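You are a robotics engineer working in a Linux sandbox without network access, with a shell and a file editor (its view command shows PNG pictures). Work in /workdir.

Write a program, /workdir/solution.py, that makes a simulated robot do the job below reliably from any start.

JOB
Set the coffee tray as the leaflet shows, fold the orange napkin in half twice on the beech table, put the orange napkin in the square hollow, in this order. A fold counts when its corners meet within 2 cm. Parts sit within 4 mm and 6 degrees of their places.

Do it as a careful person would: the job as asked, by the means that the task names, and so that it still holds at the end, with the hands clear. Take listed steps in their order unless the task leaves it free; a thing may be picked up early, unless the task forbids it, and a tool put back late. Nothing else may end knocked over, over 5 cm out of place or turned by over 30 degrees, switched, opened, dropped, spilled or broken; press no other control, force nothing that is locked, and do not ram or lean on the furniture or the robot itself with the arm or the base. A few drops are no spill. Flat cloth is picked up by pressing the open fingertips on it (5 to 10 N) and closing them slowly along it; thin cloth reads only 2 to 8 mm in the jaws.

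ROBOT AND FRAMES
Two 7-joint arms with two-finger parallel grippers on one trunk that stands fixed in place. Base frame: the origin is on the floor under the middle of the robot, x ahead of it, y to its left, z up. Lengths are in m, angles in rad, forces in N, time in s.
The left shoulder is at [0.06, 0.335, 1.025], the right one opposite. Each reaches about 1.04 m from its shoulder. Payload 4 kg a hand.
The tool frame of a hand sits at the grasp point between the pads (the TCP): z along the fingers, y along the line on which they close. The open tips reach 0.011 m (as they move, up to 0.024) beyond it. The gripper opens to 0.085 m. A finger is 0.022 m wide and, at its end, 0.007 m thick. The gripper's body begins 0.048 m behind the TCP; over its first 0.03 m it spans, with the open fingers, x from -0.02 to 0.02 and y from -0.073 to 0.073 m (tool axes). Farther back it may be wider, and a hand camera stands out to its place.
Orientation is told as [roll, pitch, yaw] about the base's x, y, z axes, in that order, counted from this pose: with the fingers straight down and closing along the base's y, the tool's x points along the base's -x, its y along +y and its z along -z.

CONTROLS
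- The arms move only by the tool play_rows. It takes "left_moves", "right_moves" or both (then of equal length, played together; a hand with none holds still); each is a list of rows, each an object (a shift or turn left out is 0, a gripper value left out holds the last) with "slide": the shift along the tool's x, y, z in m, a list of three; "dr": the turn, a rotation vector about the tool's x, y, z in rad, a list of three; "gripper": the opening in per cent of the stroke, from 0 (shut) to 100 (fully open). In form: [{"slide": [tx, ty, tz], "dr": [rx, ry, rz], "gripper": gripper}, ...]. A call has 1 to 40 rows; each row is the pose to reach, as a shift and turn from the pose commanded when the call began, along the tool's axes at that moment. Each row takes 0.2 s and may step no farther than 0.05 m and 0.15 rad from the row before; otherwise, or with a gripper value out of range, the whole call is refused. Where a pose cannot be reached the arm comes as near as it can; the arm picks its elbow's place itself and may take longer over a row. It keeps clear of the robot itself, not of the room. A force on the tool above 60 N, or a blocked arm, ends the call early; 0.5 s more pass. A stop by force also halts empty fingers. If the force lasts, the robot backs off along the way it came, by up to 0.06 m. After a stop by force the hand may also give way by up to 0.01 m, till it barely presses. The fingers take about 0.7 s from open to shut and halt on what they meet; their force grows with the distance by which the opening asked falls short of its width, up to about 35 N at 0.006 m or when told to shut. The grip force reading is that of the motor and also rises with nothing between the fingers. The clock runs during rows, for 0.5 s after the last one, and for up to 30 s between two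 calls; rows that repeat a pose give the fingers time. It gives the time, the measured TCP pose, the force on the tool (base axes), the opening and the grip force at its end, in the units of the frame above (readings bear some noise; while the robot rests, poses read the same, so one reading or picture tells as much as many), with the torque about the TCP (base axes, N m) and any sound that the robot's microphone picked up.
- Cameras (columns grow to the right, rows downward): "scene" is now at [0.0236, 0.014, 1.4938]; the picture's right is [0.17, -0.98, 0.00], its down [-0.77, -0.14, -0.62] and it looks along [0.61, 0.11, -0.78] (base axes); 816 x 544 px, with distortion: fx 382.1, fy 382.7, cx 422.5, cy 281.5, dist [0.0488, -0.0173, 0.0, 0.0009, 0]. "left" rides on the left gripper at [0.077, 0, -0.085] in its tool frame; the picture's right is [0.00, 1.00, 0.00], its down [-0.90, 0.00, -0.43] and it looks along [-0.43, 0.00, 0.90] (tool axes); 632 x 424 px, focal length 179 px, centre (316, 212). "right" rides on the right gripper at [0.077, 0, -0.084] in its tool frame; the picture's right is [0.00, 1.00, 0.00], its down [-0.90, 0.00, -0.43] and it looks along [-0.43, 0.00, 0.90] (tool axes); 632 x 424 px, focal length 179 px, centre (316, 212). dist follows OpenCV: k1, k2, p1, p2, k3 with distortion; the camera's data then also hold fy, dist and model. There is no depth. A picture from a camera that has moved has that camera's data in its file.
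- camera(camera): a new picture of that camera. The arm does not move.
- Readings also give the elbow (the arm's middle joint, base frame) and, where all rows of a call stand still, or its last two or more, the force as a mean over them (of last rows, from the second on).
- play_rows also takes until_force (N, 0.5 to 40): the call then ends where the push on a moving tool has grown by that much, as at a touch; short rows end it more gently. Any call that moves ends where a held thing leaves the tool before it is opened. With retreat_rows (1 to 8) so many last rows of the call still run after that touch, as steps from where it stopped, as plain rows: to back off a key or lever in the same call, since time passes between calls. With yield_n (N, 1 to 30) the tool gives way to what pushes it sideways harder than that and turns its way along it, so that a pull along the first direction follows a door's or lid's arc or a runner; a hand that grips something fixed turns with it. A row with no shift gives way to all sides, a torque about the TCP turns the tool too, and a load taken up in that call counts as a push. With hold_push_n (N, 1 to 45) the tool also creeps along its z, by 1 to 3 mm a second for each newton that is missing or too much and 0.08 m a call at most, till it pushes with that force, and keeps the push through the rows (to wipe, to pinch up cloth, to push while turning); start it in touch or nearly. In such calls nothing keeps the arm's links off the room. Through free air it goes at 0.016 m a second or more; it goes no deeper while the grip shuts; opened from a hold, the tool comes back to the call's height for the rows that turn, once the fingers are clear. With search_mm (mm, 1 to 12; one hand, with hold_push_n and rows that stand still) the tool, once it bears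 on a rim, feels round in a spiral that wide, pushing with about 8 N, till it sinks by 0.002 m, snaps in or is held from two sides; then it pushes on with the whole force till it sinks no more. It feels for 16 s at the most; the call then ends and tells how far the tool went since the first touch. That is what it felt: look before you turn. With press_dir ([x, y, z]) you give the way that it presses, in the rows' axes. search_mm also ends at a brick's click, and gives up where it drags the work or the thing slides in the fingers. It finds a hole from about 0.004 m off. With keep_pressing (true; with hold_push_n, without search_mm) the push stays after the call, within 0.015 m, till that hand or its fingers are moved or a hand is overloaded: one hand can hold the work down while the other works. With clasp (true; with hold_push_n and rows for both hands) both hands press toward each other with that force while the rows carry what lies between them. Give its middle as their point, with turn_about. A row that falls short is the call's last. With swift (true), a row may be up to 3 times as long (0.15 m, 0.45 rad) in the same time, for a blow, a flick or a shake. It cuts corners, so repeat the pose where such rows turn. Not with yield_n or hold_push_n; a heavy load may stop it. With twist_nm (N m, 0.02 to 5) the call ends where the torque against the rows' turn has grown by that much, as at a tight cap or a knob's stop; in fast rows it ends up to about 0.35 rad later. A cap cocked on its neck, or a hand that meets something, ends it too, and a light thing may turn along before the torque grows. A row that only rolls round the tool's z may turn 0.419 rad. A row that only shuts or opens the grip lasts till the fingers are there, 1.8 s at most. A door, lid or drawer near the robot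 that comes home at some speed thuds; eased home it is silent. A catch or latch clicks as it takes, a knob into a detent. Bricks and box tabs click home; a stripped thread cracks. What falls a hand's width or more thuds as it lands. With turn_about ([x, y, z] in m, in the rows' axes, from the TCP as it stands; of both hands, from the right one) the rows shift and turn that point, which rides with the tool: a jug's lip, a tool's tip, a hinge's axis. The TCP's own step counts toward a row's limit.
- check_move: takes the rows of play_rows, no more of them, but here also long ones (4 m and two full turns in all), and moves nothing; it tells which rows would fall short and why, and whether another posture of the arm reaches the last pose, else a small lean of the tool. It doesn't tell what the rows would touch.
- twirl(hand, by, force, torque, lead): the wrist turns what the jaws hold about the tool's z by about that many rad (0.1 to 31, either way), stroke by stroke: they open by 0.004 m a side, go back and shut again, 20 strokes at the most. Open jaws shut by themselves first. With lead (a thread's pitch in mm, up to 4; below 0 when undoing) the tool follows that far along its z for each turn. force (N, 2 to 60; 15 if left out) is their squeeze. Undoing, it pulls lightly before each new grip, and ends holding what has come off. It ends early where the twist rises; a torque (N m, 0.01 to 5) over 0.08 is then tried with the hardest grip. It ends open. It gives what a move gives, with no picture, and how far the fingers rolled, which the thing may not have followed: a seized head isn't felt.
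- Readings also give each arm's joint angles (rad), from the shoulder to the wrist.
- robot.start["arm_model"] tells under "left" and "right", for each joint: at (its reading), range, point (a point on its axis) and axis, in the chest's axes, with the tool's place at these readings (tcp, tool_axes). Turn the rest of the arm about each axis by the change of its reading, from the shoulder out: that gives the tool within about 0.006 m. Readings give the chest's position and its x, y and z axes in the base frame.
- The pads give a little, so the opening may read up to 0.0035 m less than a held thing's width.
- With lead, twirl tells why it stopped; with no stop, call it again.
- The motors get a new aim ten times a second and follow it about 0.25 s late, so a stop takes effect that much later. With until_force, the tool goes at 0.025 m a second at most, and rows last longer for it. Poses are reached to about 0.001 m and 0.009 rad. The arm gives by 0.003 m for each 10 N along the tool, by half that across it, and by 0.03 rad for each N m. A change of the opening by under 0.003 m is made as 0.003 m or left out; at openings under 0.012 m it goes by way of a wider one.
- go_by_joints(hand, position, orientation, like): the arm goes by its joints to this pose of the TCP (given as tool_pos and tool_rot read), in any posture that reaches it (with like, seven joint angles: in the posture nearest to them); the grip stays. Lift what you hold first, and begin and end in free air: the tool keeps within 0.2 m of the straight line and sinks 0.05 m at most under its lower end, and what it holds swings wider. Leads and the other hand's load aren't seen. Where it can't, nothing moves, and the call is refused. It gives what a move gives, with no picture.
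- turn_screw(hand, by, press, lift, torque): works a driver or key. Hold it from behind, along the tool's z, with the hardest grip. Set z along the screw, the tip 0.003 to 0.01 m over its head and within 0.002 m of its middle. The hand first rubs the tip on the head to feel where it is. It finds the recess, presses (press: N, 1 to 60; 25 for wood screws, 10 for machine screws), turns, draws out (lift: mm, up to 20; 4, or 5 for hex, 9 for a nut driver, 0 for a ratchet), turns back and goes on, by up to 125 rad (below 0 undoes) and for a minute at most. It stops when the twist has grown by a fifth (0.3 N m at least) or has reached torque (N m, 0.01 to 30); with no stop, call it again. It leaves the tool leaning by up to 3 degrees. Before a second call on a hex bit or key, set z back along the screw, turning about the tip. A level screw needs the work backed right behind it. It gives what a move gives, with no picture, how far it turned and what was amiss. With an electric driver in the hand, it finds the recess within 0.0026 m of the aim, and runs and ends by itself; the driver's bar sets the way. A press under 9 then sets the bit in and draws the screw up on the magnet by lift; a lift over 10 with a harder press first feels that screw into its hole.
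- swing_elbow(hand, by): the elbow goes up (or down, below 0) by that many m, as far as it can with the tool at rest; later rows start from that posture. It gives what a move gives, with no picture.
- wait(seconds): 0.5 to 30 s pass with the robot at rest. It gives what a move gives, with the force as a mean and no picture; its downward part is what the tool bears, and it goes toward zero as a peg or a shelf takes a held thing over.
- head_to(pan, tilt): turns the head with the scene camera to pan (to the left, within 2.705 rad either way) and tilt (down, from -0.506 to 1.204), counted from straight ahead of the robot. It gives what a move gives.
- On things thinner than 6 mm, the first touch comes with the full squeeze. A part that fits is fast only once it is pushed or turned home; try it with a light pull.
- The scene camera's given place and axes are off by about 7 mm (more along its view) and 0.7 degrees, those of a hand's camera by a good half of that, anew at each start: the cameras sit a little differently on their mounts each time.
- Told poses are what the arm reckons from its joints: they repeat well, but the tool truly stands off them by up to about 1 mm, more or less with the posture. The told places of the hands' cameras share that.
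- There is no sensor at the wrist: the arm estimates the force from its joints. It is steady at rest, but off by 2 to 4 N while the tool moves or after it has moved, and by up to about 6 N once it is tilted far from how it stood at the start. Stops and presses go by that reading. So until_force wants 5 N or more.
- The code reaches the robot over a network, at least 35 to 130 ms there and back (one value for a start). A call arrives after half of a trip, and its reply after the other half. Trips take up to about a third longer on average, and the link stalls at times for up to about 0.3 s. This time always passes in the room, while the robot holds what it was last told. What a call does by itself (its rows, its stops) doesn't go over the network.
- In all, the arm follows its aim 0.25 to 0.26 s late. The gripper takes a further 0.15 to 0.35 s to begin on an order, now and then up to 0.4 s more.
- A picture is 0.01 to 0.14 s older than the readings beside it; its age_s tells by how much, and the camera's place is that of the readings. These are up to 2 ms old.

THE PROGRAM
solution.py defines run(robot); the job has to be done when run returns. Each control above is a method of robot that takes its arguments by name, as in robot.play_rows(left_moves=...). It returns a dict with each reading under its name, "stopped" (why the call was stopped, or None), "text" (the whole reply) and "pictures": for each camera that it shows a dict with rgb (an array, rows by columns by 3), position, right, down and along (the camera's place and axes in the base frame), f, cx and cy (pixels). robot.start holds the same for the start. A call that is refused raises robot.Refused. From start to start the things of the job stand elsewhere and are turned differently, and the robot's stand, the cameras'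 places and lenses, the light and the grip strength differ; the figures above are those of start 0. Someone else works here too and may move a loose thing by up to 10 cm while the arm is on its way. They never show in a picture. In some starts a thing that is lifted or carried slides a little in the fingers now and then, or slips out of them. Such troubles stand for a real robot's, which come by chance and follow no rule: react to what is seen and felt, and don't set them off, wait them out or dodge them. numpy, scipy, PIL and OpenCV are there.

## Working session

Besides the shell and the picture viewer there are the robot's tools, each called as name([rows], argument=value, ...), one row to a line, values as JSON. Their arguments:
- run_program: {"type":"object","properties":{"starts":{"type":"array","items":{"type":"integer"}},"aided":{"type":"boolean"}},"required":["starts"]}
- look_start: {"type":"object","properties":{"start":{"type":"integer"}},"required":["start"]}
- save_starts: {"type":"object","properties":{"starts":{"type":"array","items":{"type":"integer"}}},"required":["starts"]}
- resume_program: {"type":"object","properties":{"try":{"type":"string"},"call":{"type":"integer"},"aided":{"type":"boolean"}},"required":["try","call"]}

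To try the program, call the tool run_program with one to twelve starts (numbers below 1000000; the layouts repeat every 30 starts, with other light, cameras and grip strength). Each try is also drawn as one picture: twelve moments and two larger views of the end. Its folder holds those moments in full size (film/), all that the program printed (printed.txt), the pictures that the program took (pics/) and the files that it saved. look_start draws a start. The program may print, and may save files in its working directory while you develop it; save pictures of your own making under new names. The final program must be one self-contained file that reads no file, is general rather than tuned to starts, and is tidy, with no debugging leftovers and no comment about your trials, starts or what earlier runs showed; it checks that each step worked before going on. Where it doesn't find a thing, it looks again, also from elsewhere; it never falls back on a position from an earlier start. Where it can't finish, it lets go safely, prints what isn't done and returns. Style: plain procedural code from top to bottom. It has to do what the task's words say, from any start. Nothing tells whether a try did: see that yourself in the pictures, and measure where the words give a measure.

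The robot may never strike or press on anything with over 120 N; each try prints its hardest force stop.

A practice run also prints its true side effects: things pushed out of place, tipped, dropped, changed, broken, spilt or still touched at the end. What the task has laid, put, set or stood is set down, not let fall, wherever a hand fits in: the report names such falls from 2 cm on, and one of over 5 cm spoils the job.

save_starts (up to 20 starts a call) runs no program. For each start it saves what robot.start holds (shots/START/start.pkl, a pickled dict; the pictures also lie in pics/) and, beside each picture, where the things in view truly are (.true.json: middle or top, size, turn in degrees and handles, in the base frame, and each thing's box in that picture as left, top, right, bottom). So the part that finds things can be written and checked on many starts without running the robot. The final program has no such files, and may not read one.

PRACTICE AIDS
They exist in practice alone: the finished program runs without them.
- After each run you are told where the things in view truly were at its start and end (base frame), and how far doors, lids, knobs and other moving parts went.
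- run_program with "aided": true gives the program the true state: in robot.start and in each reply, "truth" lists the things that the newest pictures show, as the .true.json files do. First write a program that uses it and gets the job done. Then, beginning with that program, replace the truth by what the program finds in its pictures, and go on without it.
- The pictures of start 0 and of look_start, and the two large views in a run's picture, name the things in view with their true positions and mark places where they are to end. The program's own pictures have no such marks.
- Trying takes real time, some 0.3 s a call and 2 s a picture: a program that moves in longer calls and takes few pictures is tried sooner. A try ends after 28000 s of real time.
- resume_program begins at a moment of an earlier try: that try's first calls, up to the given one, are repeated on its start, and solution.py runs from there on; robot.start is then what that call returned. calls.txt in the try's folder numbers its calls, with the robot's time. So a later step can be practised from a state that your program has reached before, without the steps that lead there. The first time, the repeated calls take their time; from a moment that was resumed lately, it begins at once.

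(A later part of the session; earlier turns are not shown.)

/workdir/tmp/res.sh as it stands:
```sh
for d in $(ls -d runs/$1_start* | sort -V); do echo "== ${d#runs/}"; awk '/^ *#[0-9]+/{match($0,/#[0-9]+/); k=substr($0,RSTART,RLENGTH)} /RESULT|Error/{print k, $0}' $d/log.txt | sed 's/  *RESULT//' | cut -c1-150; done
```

run_program(starts=[2,4,5,10,12,13,14,15,16,17,22,26], aided=true)

```text
start 2: the program ran to its end; ended at 282 s after 166 calls; force stops 0; side effects: none; picture: runs/017_start2/film.png
truly, at the start (base frame, m): copper cup holder middle [0.606, 0.363, 0.763], turned -94.0 degrees; porcelain cup middle [0.612, 0.448, 0.765], turned -94.0 degrees; copper dome middle [0.716, 0.355, 0.763], turned -94.0 degrees; teal tumbler middle [0.732, 0.438, 0.781], turned -94.0 degrees; brass sweet dish middle [0.752, 0.518, 0.761], turned -94.0 degrees; pink sweet middle [0.603, 0.529, 0.752], turned -94.0 degrees; brass dish lid middle [0.678, 0.524, 0.76], turned -94.0 degrees; orange napkin middle [0.673, 0.07, 0.759], its own corners [[0.665, 0.058, 0.741], [0.778, 0.088, 0.742], [0.651, 0.011, 0.741], [0.572, 0.044, 0.741]], 20% lying open; beech table top [0.88, 0.13, 0.74], turned -90.0 degrees; square hollow top [0.632, -0.17, 0.748], turned -90.0 degrees; blue cup tray middle [0.672, 0.439, 0.747], turned -94.0 degrees; walnut coffee tray middle [0.68, -0.17, 0.748], turned -90.0 degrees
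truly, at the end (base frame, m): copper cup holder middle [0.606, 0.363, 0.763], turned -94.0 degrees; porcelain cup middle [0.612, 0.448, 0.765], turned -94.0 degrees; copper dome middle [0.716, 0.355, 0.763], turned -94.0 degrees; teal tumbler middle [0.732, 0.438, 0.781], turned -94.0 degrees; brass sweet dish middle [0.752, 0.518, 0.761], turned -94.0 degrees; pink sweet middle [0.603, 0.529, 0.752], turned -94.0 degrees; brass dish lid middle [0.678, 0.524, 0.76], turned -94.0 degrees; orange napkin middle [0.632, -0.101, 0.756], its own corners [[0.564, -0.035, 0.748], [0.536, -0.142, 0.758], [0.527, -0.145, 0.76], [0.68, 0.038, 0.744]], 34% lying open; beech table top [0.88, 0.13, 0.74], turned -90.0 degrees; square hollow top [0.632, -0.17, 0.748], turned -90.0 degrees; walnut coffee tray middle [0.68, -0.17, 0.748], turned -90.0 degrees; blue cup tray middle [0.672, 0.439, 0.747], turned -94.0 degrees
real 1023 clock 281.9

start 4: the program ran to its end; ended at 765 s after 435 calls; force stops 0; side effects: none; picture: runs/017_start4/film.png
truly, at the start (base frame, m): copper cup holder middle [0.61, 0.37, 0.763], turned -94.0 degrees; porcelain cup middle [0.616, 0.454, 0.765], turned -94.0 degrees; copper dome middle [0.719, 0.361, 0.763], turned -94.0 degrees; teal tumbler middle [0.736, 0.443, 0.781], turned -94.0 degrees; brass sweet dish middle [0.757, 0.524, 0.761], turned -94.0 degrees; pink sweet middle [0.607, 0.535, 0.752], turned -94.0 degrees; brass dish lid middle [0.682, 0.53, 0.76], turned -94.0 degrees; orange napkin middle [0.689, 0.12, 0.765], its own corners [[0.672, 0.11, 0.741], [0.773, 0.122, 0.741], [0.703, 0.062, 0.779], [0.556, 0.132, 0.741]], 22% lying open; beech table top [0.88, 0.13, 0.74], turned -90.0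 degrees; square hollow top [0.632, -0.17, 0.748], turned -90.0 degrees; walnut coffee tray middle [0.68, -0.17, 0.748], turned -90.0 degrees; blue cup tray middle [0.675, 0.445, 0.747], turned -94.0 degrees
truly, at the end (base frame, m): copper cup holder middle [0.61, 0.37, 0.763], turned -94.0 degrees; porcelain cup middle [0.616, 0.454, 0.765], turned -94.0 degrees; copper dome middle [0.719, 0.361, 0.763], turned -94.0 degrees; teal tumbler middle [0.736, 0.443, 0.781], turned -94.0 degrees; brass sweet dish middle [0.757, 0.524, 0.761], turned -94.0 degrees; pink sweet middle [0.607, 0.535, 0.752], turned -94.0 degrees; brass dish lid middle [0.682, 0.53, 0.76], turned -94.0 degrees; orange napkin middle [0.669, 0.096, 0.744], its own corners [[0.521, 0.22, 0.741], [0.796, 0.219, 0.755], [0.789, 0.106, 0.741], [0.529, 0.017, 0.741]], 72% lying open; beech table top [0.88, 0.13, 0.74], turned -90.0 degrees; square hollow top [0.632, -0.17, 0.748], turned -90.0 degrees; walnut coffee tray middle [0.68, -0.17, 0.748], turned -90.0 degrees; blue cup tray middle [0.675, 0.445, 0.747], turned -94.0 degrees
real 2801 clock 764.9

start 5: the program ran to its end; ended at 737 s after 414 calls; force stops 0; side effects: none; picture: runs/017_start5/film.png
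truly, at the start (base frame, m): copper cup holder middle [0.606, 0.367, 0.763], turned -93.0 degrees; porcelain cup middle [0.646, 0.443, 0.765], turned -58.0 degrees; copper dome middle [0.716, 0.361, 0.763], turned -93.0 degrees; teal tumbler middle [0.73, 0.443, 0.781], turned -93.0 degrees; brass sweet dish middle [0.75, 0.524, 0.761], turned -93.0 degrees; pink sweet middle [0.6, 0.533, 0.752], turned -93.0 degrees; brass dish lid middle [0.675, 0.529, 0.76], turned -93.0 degrees; orange napkin middle [0.613, 0.083, 0.762], its own corners [[0.616, 0.078, 0.74], [0.743, 0.103, 0.742], [0.649, 0.043, 0.778], [0.495, 0.087, 0.741]], 25% lying open; beech table top [0.88, 0.13, 0.74], turned -90.0 degrees; square hollow top [0.632, -0.17, 0.748], turned -90.0 degrees; walnut coffee tray middle [0.68, -0.17, 0.748], turned -90.0 degrees
truly, at the end (base frame, m): copper cup holder middle [0.606, 0.367, 0.763], turned -93.0 degrees; porcelain cup middle [0.646, 0.443, 0.765], turned -58.0 degrees; copper dome middle [0.716, 0.361, 0.763], turned -93.0 degrees; teal tumbler middle [0.73, 0.443, 0.781], turned -93.0 degrees; brass sweet dish middle [0.75, 0.524, 0.761], turned -93.0 degrees; pink sweet middle [0.6, 0.533, 0.752], turned -93.0 degrees; brass dish lid middle [0.675, 0.529, 0.76], turned -93.0 degrees; orange napkin middle [0.686, 0.122, 0.744], its own corners [[0.55, 0.205, 0.747], [0.583, -0.025, 0.759], [0.741, 0.003, 0.743], [0.754, 0.222, 0.762]], 62% lying open; beech table top [0.88, 0.13, 0.74], turned -90.0 degrees; square hollow top [0.632, -0.17, 0.748], turned -90.0 degrees; walnut coffee tray middle [0.68, -0.17, 0.748], turned -90.0 degrees; blue cup tray middle [0.67, 0.444, 0.747], turned -93.0 degrees
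real 2705 clock 736.8

start 10: the program ran to its end; ended at 777 s after 419 calls; force stops 0; side effects: none; picture: runs/017_start10/film.png
truly, at the start (base frame, m): copper cup holder middle [0.615, 0.469, 0.763], turned -152.0 degrees; porcelain cup middle [0.631, 0.56, 0.765], turned -89.0 degrees; copper dome middle [0.743, 0.478, 0.763], turned -89.0 degrees; teal tumbler middle [0.751, 0.561, 0.781], turned -89.0 degrees; brass sweet dish middle [0.764, 0.644, 0.761], turned -89.0 degrees; pink sweet middle [0.614, 0.64, 0.752], turned -89.0 degrees; brass dish lid middle [0.689, 0.642, 0.76], turned -89.0 degrees; orange napkin middle [0.628, 0.19, 0.758], its own corners [[0.615, 0.189, 0.741], [0.704, 0.242, 0.741], [0.628, 0.129, 0.76], [0.492, 0.183, 0.741]], 21% lying open; beech table top [0.88, 0.23, 0.74], turned -90.0 degrees; square hollow top [0.632, -0.07, 0.748], turned -90.0 degrees; blue cup tray middle [0.691, 0.557, 0.747], turned -89.0 degrees
truly, at the end (base frame, m): copper cup holder middle [0.615, 0.469, 0.763], turned -152.0 degrees; porcelain cup middle [0.631, 0.56, 0.765], turned -89.0 degrees; copper dome middle [0.743, 0.478, 0.763], turned -89.0 degrees; teal tumbler middle [0.751, 0.561, 0.781], turned -89.0 degrees; brass sweet dish middle [0.764, 0.644, 0.761], turned -89.0 degrees; pink sweet middle [0.614, 0.64, 0.752], turned -89.0 degrees; brass dish lid middle [0.689, 0.642, 0.76], turned -89.0 degrees; orange napkin middle [0.68, 0.233, 0.747], its own corners [[0.508, 0.156, 0.741], [0.594, 0.235, 0.754], [0.757, 0.206, 0.755], [0.622, 0.234, 0.76]], 32% lying open; beech table top [0.88, 0.23, 0.74], turned -90.0 degrees; square hollow top [0.632, -0.07, 0.748], turned -90.0 degrees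; walnut coffee tray middle [0.68, -0.07, 0.748], turned -90.0 degrees; blue cup tray middle [0.691, 0.557, 0.747], turned -89.0 degrees
real 2771 clock 777.0

start 12: the program ran to its end; ended at 345 s after 197 calls; force stops 0; side effects: none; picture: runs/017_start12/film.png
truly, at the start (base frame, m): copper cup holder middle [0.615, 0.388, 0.763], turned -90.0 degrees; porcelain cup middle [0.601, 0.459, 0.765], turned -110.0 degrees; copper dome middle [0.725, 0.387, 0.763], turned -90.0 degrees; teal tumbler middle [0.736, 0.47, 0.781], turned -90.0 degrees; brass sweet dish middle [0.751, 0.552, 0.761], turned -90.0 degrees; pink sweet middle [0.601, 0.553, 0.752], turned -90.0 degrees; brass dish lid middle [0.676, 0.552, 0.76], turned -90.0 degrees; orange napkin middle [0.651, 0.164, 0.76], its own corners [[0.639, 0.132, 0.741], [0.72, 0.202, 0.742], [0.614, 0.094, 0.76], [0.56, 0.119, 0.741]], 18% lying open; beech table top [0.88, 0.13, 0.74], turned -90.0 degrees; square hollow top [0.632, -0.17, 0.748], turned -90.0 degrees; blue cup tray middle [0.675, 0.467, 0.747], turned -90.0 degrees
truly, at the end (base frame, m): copper cup holder middle [0.615, 0.388, 0.763], turned -90.0 degrees; porcelain cup middle [0.601, 0.459, 0.765], turned -110.0 degrees; copper dome middle [0.725, 0.387, 0.763], turned -90.0 degrees; teal tumbler middle [0.736, 0.47, 0.781], turned -90.0 degrees; brass sweet dish middle [0.751, 0.552, 0.761], turned -90.0 degrees; pink sweet middle [0.601, 0.553, 0.752], turned -90.0 degrees; brass dish lid middle [0.676, 0.552, 0.76], turned -90.0 degrees; orange napkin middle [0.649, -0.107, 0.758], its own corners [[0.598, -0.037, 0.758], [0.637, -0.066, 0.765], [0.631, -0.067, 0.741], [0.678, -0.006, 0.741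]], 27% lying open; beech table top [0.88, 0.13, 0.74], turned -90.0 degrees; square hollow top [0.628, -0.17, 0.748], turned -90.0 degrees; walnut coffee tray middle [0.676, -0.17, 0.748], turned -90.0 degrees; blue cup tray middle [0.675, 0.467, 0.747], turned -90.0 degrees
real 1372 clock 345.3

start 13: the program ran to its end; ended at 727 s after 374 calls; force stops 0; side effects: none; picture: runs/017_start13/film.png
truly, at the start (base frame, m): copper cup holder middle [0.633, 0.339, 0.763], turned -89.0 degrees; porcelain cup middle [0.632, 0.424, 0.765], turned -89.0 degrees; copper dome middle [0.743, 0.34, 0.763], turned -89.0 degrees; teal tumbler middle [0.752, 0.423, 0.781], turned -89.0 degrees; brass sweet dish middle [0.766, 0.506, 0.761], turned -89.0 degrees; pink sweet middle [0.616, 0.503, 0.752], turned -89.0 degrees; brass dish lid middle [0.691, 0.505, 0.76], turned -89.0 degrees; orange napkin middle [0.727, 0.055, 0.76], its own corners [[0.708, 0.045, 0.741], [0.806, 0.076, 0.741], [0.67, 0.008, 0.768], [0.664, -0.004, 0.741]], 20% lying open; beech table top [0.88, 0.08, 0.74], turned -90.0 degrees; square hollow top [0.632, -0.22, 0.748], turned -90.0 degrees; walnut coffee tray middle [0.68, -0.22, 0.748], turned -90.0 degrees; blue cup tray middle [0.692, 0.42, 0.747], turned -89.0 degrees
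truly, at the end (base frame, m): copper cup holder middle [0.633, 0.339, 0.763], turned -89.0 degrees; porcelain cup middle [0.632, 0.424, 0.765], turned -89.0 degrees; copper dome middle [0.743, 0.34, 0.763], turned -89.0 degrees; teal tumbler middle [0.752, 0.423, 0.781], turned -89.0 degrees; brass sweet dish middle [0.766, 0.506, 0.761], turned -89.0 degrees; pink sweet middle [0.616, 0.503, 0.752], turned -89.0 degrees; brass dish lid middle [0.691, 0.505, 0.76], turned -89.0 degrees; orange napkin middle [0.753, 0.102, 0.758], its own corners [[0.769, 0.028, 0.763], [0.792, 0.027, 0.766], [0.716, 0.048, 0.757], [0.766, 0.044, 0.753]], 14% lying open; beech table top [0.88, 0.08, 0.74], turned -90.0 degrees; square hollow top [0.632, -0.224, 0.748], turned -89.0 degrees; walnut coffee tray middle [0.68, -0.223, 0.748], turned -89.0 degrees; blue cup tray middle [0.692, 0.42, 0.747], turned -89.0 degrees
real 2728 clock 727.0

start 14: the program ran to its end; ended at 771 s after 413 calls; force stops 0; side effects: none; picture: runs/017_start14/film.png
truly, at the start (base frame, m): copper cup holder middle [0.632, 0.381, 0.763], turned -79.0 degrees; porcelain cup middle [0.642, 0.462, 0.765], turned 160.0 degrees; copper dome middle [0.74, 0.402, 0.763], turned -79.0 degrees; teal tumbler middle [0.734, 0.485, 0.781], turned -79.0 degrees; brass sweet dish middle [0.733, 0.569, 0.761], turned -79.0 degrees; pink sweet middle [0.586, 0.54, 0.752], turned -79.0 degrees; brass dish lid middle [0.66, 0.555, 0.76], turned -79.0 degrees; orange napkin middle [0.649, 0.109, 0.758], its own corners [[0.639, 0.093, 0.741], [0.752, 0.122, 0.741], [0.63, 0.083, 0.783], [0.557, 0.086, 0.741]], 23% lying open; beech table top [0.88, 0.13, 0.74], turned -90.0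 degrees; square hollow top [0.632, -0.17, 0.748], turned -90.0 degrees; blue cup tray middle [0.676, 0.471, 0.747], turned -79.0 degrees; walnut coffee tray middle [0.68, -0.17, 0.748], turned -90.0 degrees
truly, at the end (base frame, m): copper cup holder middle [0.632, 0.381, 0.763], turned -79.0 degrees; porcelain cup middle [0.642, 0.462, 0.765], turned 160.0 degrees; copper dome middle [0.74, 0.402, 0.763], turned -79.0 degrees; teal tumbler middle [0.734, 0.485, 0.781], turned -79.0 degrees; brass sweet dish middle [0.733, 0.569, 0.761], turned -79.0 degrees; pink sweet middle [0.586, 0.54, 0.752], turned -79.0 degrees; brass dish lid middle [0.66, 0.555, 0.76], turned -79.0 degrees; orange napkin middle [0.633, -0.164, 0.754], its own corners [[0.575, -0.087, 0.749], [0.577, -0.089, 0.755], [0.555, -0.104, 0.75], [0.556, -0.124, 0.749]], 26% lying open; beech table top [0.88, 0.13, 0.74], turned -90.0 degrees; square hollow top [0.632, -0.17, 0.748], turned -90.0 degrees; walnut coffee tray middle [0.68, -0.17, 0.748], turned -90.0 degrees; blue cup tray middle [0.676, 0.471, 0.747], turned -79.0 degrees
real 2793 clock 770.6

start 15: the program ran to its end; ended at 271 s after 153 calls; force stops 0; side effects: none; picture: runs/017_start15/film.png
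truly, at the start (base frame, m): copper cup holder middle [0.62, 0.369, 0.763], turned -87.0 degrees; porcelain cup middle [0.616, 0.453, 0.765], turned -87.0 degrees; copper dome middle [0.73, 0.374, 0.763], turned -87.0 degrees; teal tumbler middle [0.736, 0.457, 0.781], turned -87.0 degrees; brass sweet dish middle [0.747, 0.54, 0.761], turned -87.0 degrees; pink sweet middle [0.597, 0.533, 0.752], turned -87.0 degrees; brass dish lid middle [0.672, 0.536, 0.76], turned -87.0 degrees; orange napkin middle [0.691, 0.118, 0.762], its own corners [[0.689, 0.095, 0.744], [0.778, 0.112, 0.741], [0.719, 0.101, 0.795], [0.577, 0.138, 0.741]], 24% lying open; beech table top [0.88, 0.13, 0.74], turned -90.0 degrees; square hollow top [0.632, -0.17, 0.748], turned -90.0 degrees; blue cup tray middle [0.676, 0.451, 0.747], turned -87.0 degrees
truly, at the end (base frame, m): copper cup holder middle [0.62, 0.369, 0.763], turned -87.0 degrees; porcelain cup middle [0.616, 0.453, 0.765], turned -87.0 degrees; copper dome middle [0.73, 0.374, 0.763], turned -87.0 degrees; teal tumbler middle [0.736, 0.457, 0.781], turned -87.0 degrees; brass sweet dish middle [0.747, 0.54, 0.761], turned -87.0 degrees; pink sweet middle [0.597, 0.533, 0.752], turned -87.0 degrees; brass dish lid middle [0.672, 0.536, 0.76], turned -87.0 degrees; orange napkin middle [0.621, -0.115, 0.759], its own corners [[0.674, -0.048, 0.741], [0.578, -0.049, 0.741], [0.558, -0.076, 0.767], [0.714, -0.07, 0.76]], 28% lying open; beech table top [0.88, 0.13, 0.74], turned -90.0 degrees; square hollow top [0.627, -0.175, 0.748], turned -90.0 degrees; walnut coffee tray middle [0.675, -0.175, 0.748], turned -90.0 degrees; blue cup tray middle [0.676, 0.451, 0.747], turned -87.0 degrees
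real 970 clock 271.0

start 16: the program ran to its end; ended at 751 s after 403 calls; force stops 0; side effects: none; picture: runs/017_start16/film.png
truly, at the start (base frame, m): copper cup holder middle [0.654, 0.389, 0.763], turned -117.0 degrees; porcelain cup middle [0.665, 0.477, 0.765], turned 10.0 degrees; copper dome middle [0.733, 0.394, 0.763], turned -93.0 degrees; teal tumbler middle [0.748, 0.477, 0.781], turned -93.0 degrees; brass sweet dish middle [0.767, 0.558, 0.761], turned -93.0 degrees; pink sweet middle [0.617, 0.565, 0.752], turned -93.0 degrees; brass dish lid middle [0.692, 0.561, 0.76], turned -93.0 degrees; orange napkin middle [0.656, 0.189, 0.761], its own corners [[0.653, 0.178, 0.741], [0.759, 0.184, 0.741], [0.664, 0.17, 0.786], [0.542, 0.171, 0.741]], 23% lying open; beech table top [0.88, 0.13, 0.74], turned -90.0 degrees; square hollow top [0.632, -0.17, 0.748], turned -90.0 degrees; blue cup tray middle [0.688, 0.477, 0.747], turned -93.0 degrees; walnut coffee tray middle [0.68, -0.17, 0.748], turned -90.0 degrees
truly, at the end (base frame, m): copper cup holder middle [0.654, 0.389, 0.763], turned -117.0 degrees; porcelain cup middle [0.665, 0.477, 0.765], turned 10.0 degrees; copper dome middle [0.733, 0.394, 0.763], turned -93.0 degrees; teal tumbler middle [0.748, 0.477, 0.781], turned -93.0 degrees; brass sweet dish middle [0.767, 0.558, 0.761], turned -93.0 degrees; pink sweet middle [0.617, 0.565, 0.752], turned -93.0 degrees; brass dish lid middle [0.692, 0.561, 0.76], turned -93.0 degrees; orange napkin middle [0.725, 0.144, 0.748], its own corners [[0.643, 0.267, 0.741], [0.686, -0.012, 0.741], [0.742, 0.016, 0.741], [0.711, 0.288, 0.749]], 38% lying open; beech table top [0.88, 0.13, 0.74], turned -90.0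 degrees; square hollow top [0.632, -0.17, 0.748], turned -90.0 degrees; walnut coffee tray middle [0.68, -0.17, 0.748], turned -90.0 degrees; blue cup tray middle [0.688, 0.477, 0.747], turned -93.0 degrees
real 2708 clock 751.2

start 17: the program ran to its end; ended at 717 s after 379 calls; force stops 0; side effects: none; picture: runs/017_start17/film.png
truly, at the start (base frame, m): copper cup holder middle [0.657, 0.373, 0.763], turned 132.0 degrees; porcelain cup middle [0.599, 0.475, 0.765], turned 12.0 degrees; copper dome middle [0.738, 0.383, 0.763], turned -85.0 degrees; teal tumbler middle [0.74, 0.467, 0.781], turned -85.0 degrees; brass sweet dish middle [0.747, 0.55, 0.761], turned -85.0 degrees; pink sweet middle [0.598, 0.536, 0.752], turned -85.0 degrees; brass dish lid middle [0.673, 0.543, 0.76], turned -85.0 degrees; orange napkin middle [0.702, 0.151, 0.763], its own corners [[0.692, 0.117, 0.741], [0.805, 0.132, 0.742], [0.728, 0.13, 0.797], [0.58, 0.152, 0.741]], 22% lying open; beech table top [0.88, 0.13, 0.74], turned -90.0 degrees; square hollow top [0.632, -0.17, 0.748], turned -90.0 degrees; blue cup tray middle [0.681, 0.458, 0.747], turned -85.0 degrees
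truly, at the end (base frame, m): copper cup holder middle [0.657, 0.373, 0.763], turned 132.0 degrees; porcelain cup middle [0.599, 0.475, 0.765], turned 12.0 degrees; copper dome middle [0.738, 0.383, 0.763], turned -85.0 degrees; teal tumbler middle [0.74, 0.467, 0.781], turned -85.0 degrees; brass sweet dish middle [0.747, 0.55, 0.761], turned -85.0 degrees; pink sweet middle [0.598, 0.536, 0.752], turned -85.0 degrees; brass dish lid middle [0.673, 0.543, 0.76], turned -85.0 degrees; orange napkin middle [0.696, 0.165, 0.743], its own corners [[0.792, 0.049, 0.753], [0.747, 0.213, 0.741], [0.533, 0.279, 0.741], [0.593, 0.011, 0.757]], 78% lying open; beech table top [0.88, 0.13, 0.74], turned -90.0 degrees; square hollow top [0.632, -0.17, 0.748], turned -90.0 degrees; walnut coffee tray middle [0.68, -0.17, 0.748], turned -90.0 degrees; blue cup tray middle [0.681, 0.458, 0.747], turned -85.0 degrees
real 2708 clock 717.1

start 22: the program ran to its end; ended at 740 s after 407 calls; force stops 0; side effects: none; picture: runs/017_start22/film.png
truly, at the start (base frame, m): copper cup holder middle [0.642, 0.318, 0.763], turned -58.0 degrees; porcelain cup middle [0.616, 0.411, 0.765], turned -90.0 degrees; copper dome middle [0.726, 0.325, 0.763], turned -90.0 degrees; teal tumbler middle [0.736, 0.408, 0.781], turned -90.0 degrees; brass sweet dish middle [0.752, 0.49, 0.761], turned -90.0 degrees; pink sweet middle [0.602, 0.491, 0.752], turned -90.0 degrees; brass dish lid middle [0.677, 0.491, 0.76], turned -90.0 degrees; orange napkin middle [0.699, 0.086, 0.762], its own corners [[0.697, 0.058, 0.74], [0.782, 0.091, 0.741], [0.612, 0.102, 0.767], [0.596, 0.051, 0.741]], 21% lying open; beech table top [0.88, 0.08, 0.74], turned -90.0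 degrees; square hollow top [0.632, -0.22, 0.748], turned -90.0 degrees; walnut coffee tray middle [0.68, -0.22, 0.748], turned -90.0 degrees; blue cup tray middle [0.676, 0.406, 0.747], turned -90.0 degrees
truly, at the end (base frame, m): copper cup holder middle [0.642, 0.318, 0.763], turned -58.0 degrees; porcelain cup middle [0.616, 0.411, 0.765], turned -90.0 degrees; copper dome middle [0.726, 0.325, 0.763], turned -90.0 degrees; teal tumbler middle [0.736, 0.408, 0.781], turned -90.0 degrees; brass sweet dish middle [0.752, 0.49, 0.761], turned -90.0 degrees; pink sweet middle [0.602, 0.491, 0.752], turned -90.0 degrees; brass dish lid middle [0.677, 0.491, 0.76], turned -90.0 degrees; orange napkin middle [0.694, 0.082, 0.751], its own corners [[0.545, 0.043, 0.747], [0.708, 0.04, 0.768], [0.722, 0.024, 0.762], [0.726, 0.031, 0.788]], 28% lying open; beech table top [0.88, 0.08, 0.74], turned -90.0 degrees; square hollow top [0.632, -0.22, 0.748], turned -90.0 degrees; walnut coffee tray middle [0.68, -0.22, 0.748], turned -90.0 degrees; blue cup tray middle [0.676, 0.406, 0.747], turned -90.0 degrees
real 2747 clock 739.8

start 26: the program ran to its end; ended at 776 s after 405 calls; force stops 0; side effects: none; picture: runs/017_start26/film.png
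truly, at the start (base frame, m): copper cup holder middle [0.631, 0.476, 0.763], turned -78.0 degrees; porcelain cup middle [0.613, 0.559, 0.765], turned -78.0 degrees; copper dome middle [0.739, 0.499, 0.763], turned -78.0 degrees; teal tumbler middle [0.731, 0.583, 0.781], turned -78.0 degrees; brass sweet dish middle [0.728, 0.666, 0.761], turned -78.0 degrees; pink sweet middle [0.581, 0.634, 0.752], turned -78.0 degrees; brass dish lid middle [0.655, 0.65, 0.76], turned -78.0 degrees; orange napkin middle [0.651, 0.265, 0.757], its own corners [[0.65, 0.302, 0.741], [0.756, 0.312, 0.745], [0.686, 0.195, 0.741], [0.541, 0.295, 0.741]], 22% lying open; beech table top [0.88, 0.23, 0.74], turned -90.0 degrees; square hollow top [0.632, -0.07, 0.748], turned -90.0 degrees; blue cup tray middle [0.673, 0.567, 0.747], turned -78.0 degrees; walnut coffee tray middle [0.68, -0.07, 0.748], turned -90.0 degrees
truly, at the end (base frame, m): copper cup holder middle [0.631, 0.476, 0.763], turned -78.0 degrees; porcelain cup middle [0.613, 0.559, 0.765], turned -78.0 degrees; copper dome middle [0.739, 0.499, 0.763], turned -78.0 degrees; teal tumbler middle [0.731, 0.583, 0.781], turned -78.0 degrees; brass sweet dish middle [0.728, 0.666, 0.761], turned -78.0 degrees; pink sweet middle [0.581, 0.634, 0.752], turned -78.0 degrees; brass dish lid middle [0.655, 0.65, 0.76], turned -78.0 degrees; orange napkin middle [0.682, 0.201, 0.754], its own corners [[0.754, 0.221, 0.741], [0.526, 0.216, 0.75], [0.709, 0.219, 0.759], [0.79, 0.219, 0.74]], 24% lying open; beech table top [0.88, 0.23, 0.74], turned -90.0 degrees; square hollow top [0.632, -0.07, 0.748], turned -90.0 degrees; walnut coffee tray middle [0.68, -0.07, 0.748], turned -90.0 degrees; blue cup tray middle [0.673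, 0.567, 0.747], turned -78.0 degrees
real 2706 clock 775.8
```

```bash
cd /workdir && sh tmp/res.sh 017
```

```text
== 017_start2
#124 spread 122T
#136 fold1 [54, 125, 1] [-1, 9, 0] [-10, 7, 0] [20, -293, 0] max 302 top 18 (0.003, 0.022, 0.0, 0.036)
#150 fold2 [204, 85, 3] [-123, -81, -2] [-20, 39, 1] [-113, -136, -2] max 176 top 33 True -0.015 0.5 0.0
#153 regrasp 0.002 0.0016
#166 put [200, -96, 4] [-153, -183, 16] [-28, -107, 10] [-116, -73, 4] max 239 top 42 True 0.04
== 017_start4
#154 spread 1222T
#166 fold1 [49, 147, 1] [6, -4, 2] [-4, -3, 4] [8, -295, 0] max 298 top 10 (0.02, 0.02, 0.8, 0.036)
#180 fold2 [116, 37, 1] [-12, -17, 0] [-55, -42, 0] [-7, -12, 0] max 82 top 29 True 0.0 0.0 0.0
#183 regrasp 0.002 0.0029
#190 put [113, -197, 24] [-14, -27, -13] [-51, -41, -14] [-2, 0, -1] max 68 top 41 True 0.055
#339 spread 22222T
#351 fold1 [78, 147, 1] [16, 10, 6] [-4, 13, 8] [-21, -289, 0] max 301 top 21 (0.003, 0.022, 0.0, 0.036)
#365 fold2 [133, 41, 17] [-28, -15, -6] [23, -11, 0] [-10, -14, -16] max 43 top 51 True 0.0 0.5 0.55
#381 put [103, -204, 19] [-26, -57, -2] [7, -49, 6] [-1, 24, -16] max 85 top 43 True 0.0
#435 spread failed 2
== 017_start5
#389 spread failed 122222222222222
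#414 spread failed 2
== 017_start10
#102 spread 12T
#114 fold1 [59, 160, 3] [-5, -9, 10] [1, -6, 1] [-12, -294, 0] max 300 top 14 (0.02, 0.02, 0.8, 0.036)
#128 fold2 [109, 39, 7] [-16, -27, 3] [-42, -22, 6] [15, -5, -6] max 47 top 25 True -0.015 0.5 0.0
#131 regrasp 0.002 0.0015
#144 put [67, -205, 24] [-10, -59, -7] [-34, -32, 2] [23, 9, -8] max 75 top 38 True 0.04
#230 spread 22T
#242 fold1 [53, 154, 4] [-1, -6, -1] [-9, -5, -2] [7, -293, 0] max 298 top 12 (0.003, 0.022, 0.0, 0.036)
#256 fold2 [61, 11, 7] [3, -2, 1] [-19, -10, 8] [9, -9, -6] max 22 top 25 True -0.015 0.0 0.0
#259 regrasp 0.0024 0.002
#266 put [73, -217, 16] [1, -6, -1] [-20, -9, 5] [9, -3, -7] max 22 top 41 True 0.055
#359 spread 22T
#371 fold1 [75, 148, 3] [-4, 12, -1] [-3, 8, 0] [-18, -290, -2] max 302 top 14 (0.012, 0.024, 0.0, 0.04)
#385 fold2 [167, 90, 1] [-109, -72, 0] [-21, 53, -1] [-61, -121, 1] max 135 top 27 True 0.0 0.0 0.55
#397 put [186, -204, 20] [-127, -52, -11] [-94, -86, -3] [-5, 39, -8] max 152 top 37 True 0.0
#419 spread failed 
== 017_start12
#146 spread 1222T
#158 fold1 [56, 156, 2] [-6, 3, 7] [3, 9, 1] [-2, -297, -1] max 300 top 13 (0.012, 0.024, 0.0, 0.04)
#172 fold2 [180, 86, 1] [-91, -46, 0] [0, -17, 0] [-63, -44, 0] max 101 top 28 True 0.0 0.0 0.0
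#175 regrasp 0.0016 0.002
#182 put [204, -158, 6] [-98, -40, 15] [-10, -14, 16] [-52, -38, -5] max 106 top 37 True 0.055
== 017_start13
#112 spread 12T
#124 fold1 [60, 168, 3] [-5, -7, -2] [-110, -84, 0] [101, -216, -2] max 300 top 12 (0.02, 0.02, 0.8, 0.036)
#138 fold2 [159, 108, 1] [-82, -76, 3] [-134, -60, 6] [40, -24, 1] max 146 top 35 True 0.0 0.5 0.0
#141 regrasp 0.002 0.002
#148 put [166, -128, 1] [-83, -80, 16] [-136, -63, 14] [40, -20, 0] max 150 top 41 True 0.055
#261 spread 222T
#273 fold1 [57, 164, 7] [-4, -5, -4] [-6, -2, 2] [-3, -296, -6] max 298 top 12 (0.003, 0.022, 0.0, 0.036)
#287 fold2 [82, 26, 10] [0, -5, -2] [-13, -5, -4] [5, -1, -5] max 14 top 20 True -0.015 0.5 0.55
#307 put [95, -217, 28] [0, -15, -12] [-12, -1, -5] [4, 4, -6] max 20 top 33 True 0.0
#374 spread failed 12
== 017_start14
#217 spread 1222222T
#229 fold1 [66, 151, 1] [-6, -15, 10] [3, -15, 0] [3, -291, 0] max 306 top 18 (0.003, 0.022, 0.0, 0.036)
#243 fold2 [190, 104, 1] [-61, -92, 13] [-155, 37, 4] [-14, -155, 0] max 206 top 51 True -0.015 0.5 0.0
#246 regrasp 0.0017 0.0003
#259 put [243, -218, 23] [-91, -52, -3] [-188, 2, 4] [5, 26, -9] max 188 top 52 True 0.055
#375 spread 222T
#387 fold1 [37, 133, 1] [26, 17, 5] [-10, 24, 8] [22, -291, 6] max 308 top 15 (0.012, 0.024, 0.0, 0.04)
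#401 fold2 [84, 16, 3] [-20, -10, 1] [-17, -43, 0] [-1, -2, -2] max 48 top 34 True -0.015 0.0 0.55
#413 put [98, -225, 15] [-22, -15, -5] [-19, -37, 0] [-2, 2, -6] max 41 top 38 True 0.0
== 017_start15
#100 spread 12T
#112 fold1 [60, 136, 1] [-6, 9, 0] [-9, 6, 0] [13, -291, 0] max 300 top 17 (0.012, 0.024, 0.0, 0.04)
#126 fold2 [188, 109, 2] [-135, -106, -1] [-131, -1, 0] [17, -102, -1] max 171 top 35 True -0.015 0.0 0.55
#138 put [222, -201, 20] [-148, -48, -10] [-97, 2, 3] [-27, 40, -19] max 155 top 34 True 0.0
== 017_start16
#127 spread 122T
#139 fold1 [59, 167, 3] [-5, -8, 0] [-4, -2, 1] [-6, -296, -2] max 298 top 14 (0.02, 0.02, 0.8, 0.036)
#153 fold2 [114, 58, 7] [-20, -20, -5] [-27, -17, 0] [4, -4, -6] max 31 top 33 True 0.0 0.0 0.55
#169 put [92, -191, 27] [-11, -51, -16] [-25, -26, -5] [7, 5, -12] max 58 top 38 True 0.0
#276 spread 122T
#288 fold1 [63, 169, 1] [0, -1, 1] [-2, 8, 11] [-10, -298, 0] max 298 top 27 (0.003, 0.022, 0.0, 0.036)
#302 fold2 [165, 97, 1] [-69, -96, 0] [-104, 3, 0] [28, -74, 0] max 118 top 33 True 0.0 0.5 0.0
#305 regrasp 0.0019 0.0016
#318 put [174, -140, 1] [-67, -114, 9] [-105, -21, 8] [37, -59, 0] max 133 top 41 True 0.04
#403 spread failed 122
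== 017_start17
#124 spread 122T
#136 fold1 [56, 153, 1] [5, 5, 9] [-3, 14, 0] [-4, -297, 0] max 302 top 15 (0.003, 0.022, 0.0, 0.036)
#150 fold2 [121, 40, 1] [-32, -19, 0] [1, 6, 6] [-11, -37, 0] max 38 top 33 True 0.0 0.5 0.55
#162 put [100, -192, 17] [-21, -38, -8] [-13, -37, -4] [7, 6, -1] max 52 top 41 True 0.0
#379 spread failed 22222T222
== 017_start22
#101 spread 12T
#113 fold1 [50, 159, 1] [2, -7, 3] [-3, -6, 0] [7, -295, 0] max 301 top 10 (0.02, 0.02, 0.8, 0.036)
#127 fold2 [74, 25, 1] [3, -5, 3] [-1, -11, 0] [3, 0, 0] max 11 top 22 True -0.015 0.5 0.0
#130 regrasp 0.0029 0.0024
#137 put [77, -207, 15] [4, -7, 3] [-10, -6, -6] [4, 1, 0] max 13 top 41 True 0.055
#346 spread 2222222T
#358 fold1 [58, 162, 1] [0, -13, 5] [1, -3, 4] [-8, -289, 0] max 292 top 16 (0.003, 0.022, 0.0, 0.036)
#372 fold2 [85, 25, 4] [6, -9, 4] [-10, -18, -3] [7, 0, 0] max 20 top 19 True -0.015 0.0 0.55
#384 put [66, -225, 13] [5, -19, 3] [-5, -6, -10] [13, 12, 6] max 32 top 34 True 0.0
#407 spread failed 
== 017_start26
#127 spread 122T
#143 fold1 [81, 145, 13] [-13, -19, -6] [11, -17, 0] [-5, -291, -12] max 308 top 27 (0.003, 0.022, 0.0, 0.036)
#157 fold2 [73, 116, 1] [-14, -142, 6] [-121, 93, 6] [106, -197, 0] max 223 top 39 True -0.015 0.5 0.55
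#169 put [78, -119, 1] [6, -153, 11] [-131, -18, 12] [119, -85, 2] max 153 top 46 True 0.0
#323 spread 22222T
#335 fold1 [59, 140, 1] [-3, -3, 6] [9, 9, 14] [-6, -296, 0] max 296 top 15 (0.012, 0.024, 0.0, 0.04)
#349 fold2 [183, 94, 1] [-104, -84, 9] [-91, -20, 0] [27, -81, 0] max 133 top 33 True -0.015 0.0 0.0
#352 regrasp 0.0019 0.0019
#365 put [155, -131, 1] [-69, -129, 8] [-84, -79, 8] [38, -41, 0] max 146 top 43 True 0.04
#405 spread failed 1
```

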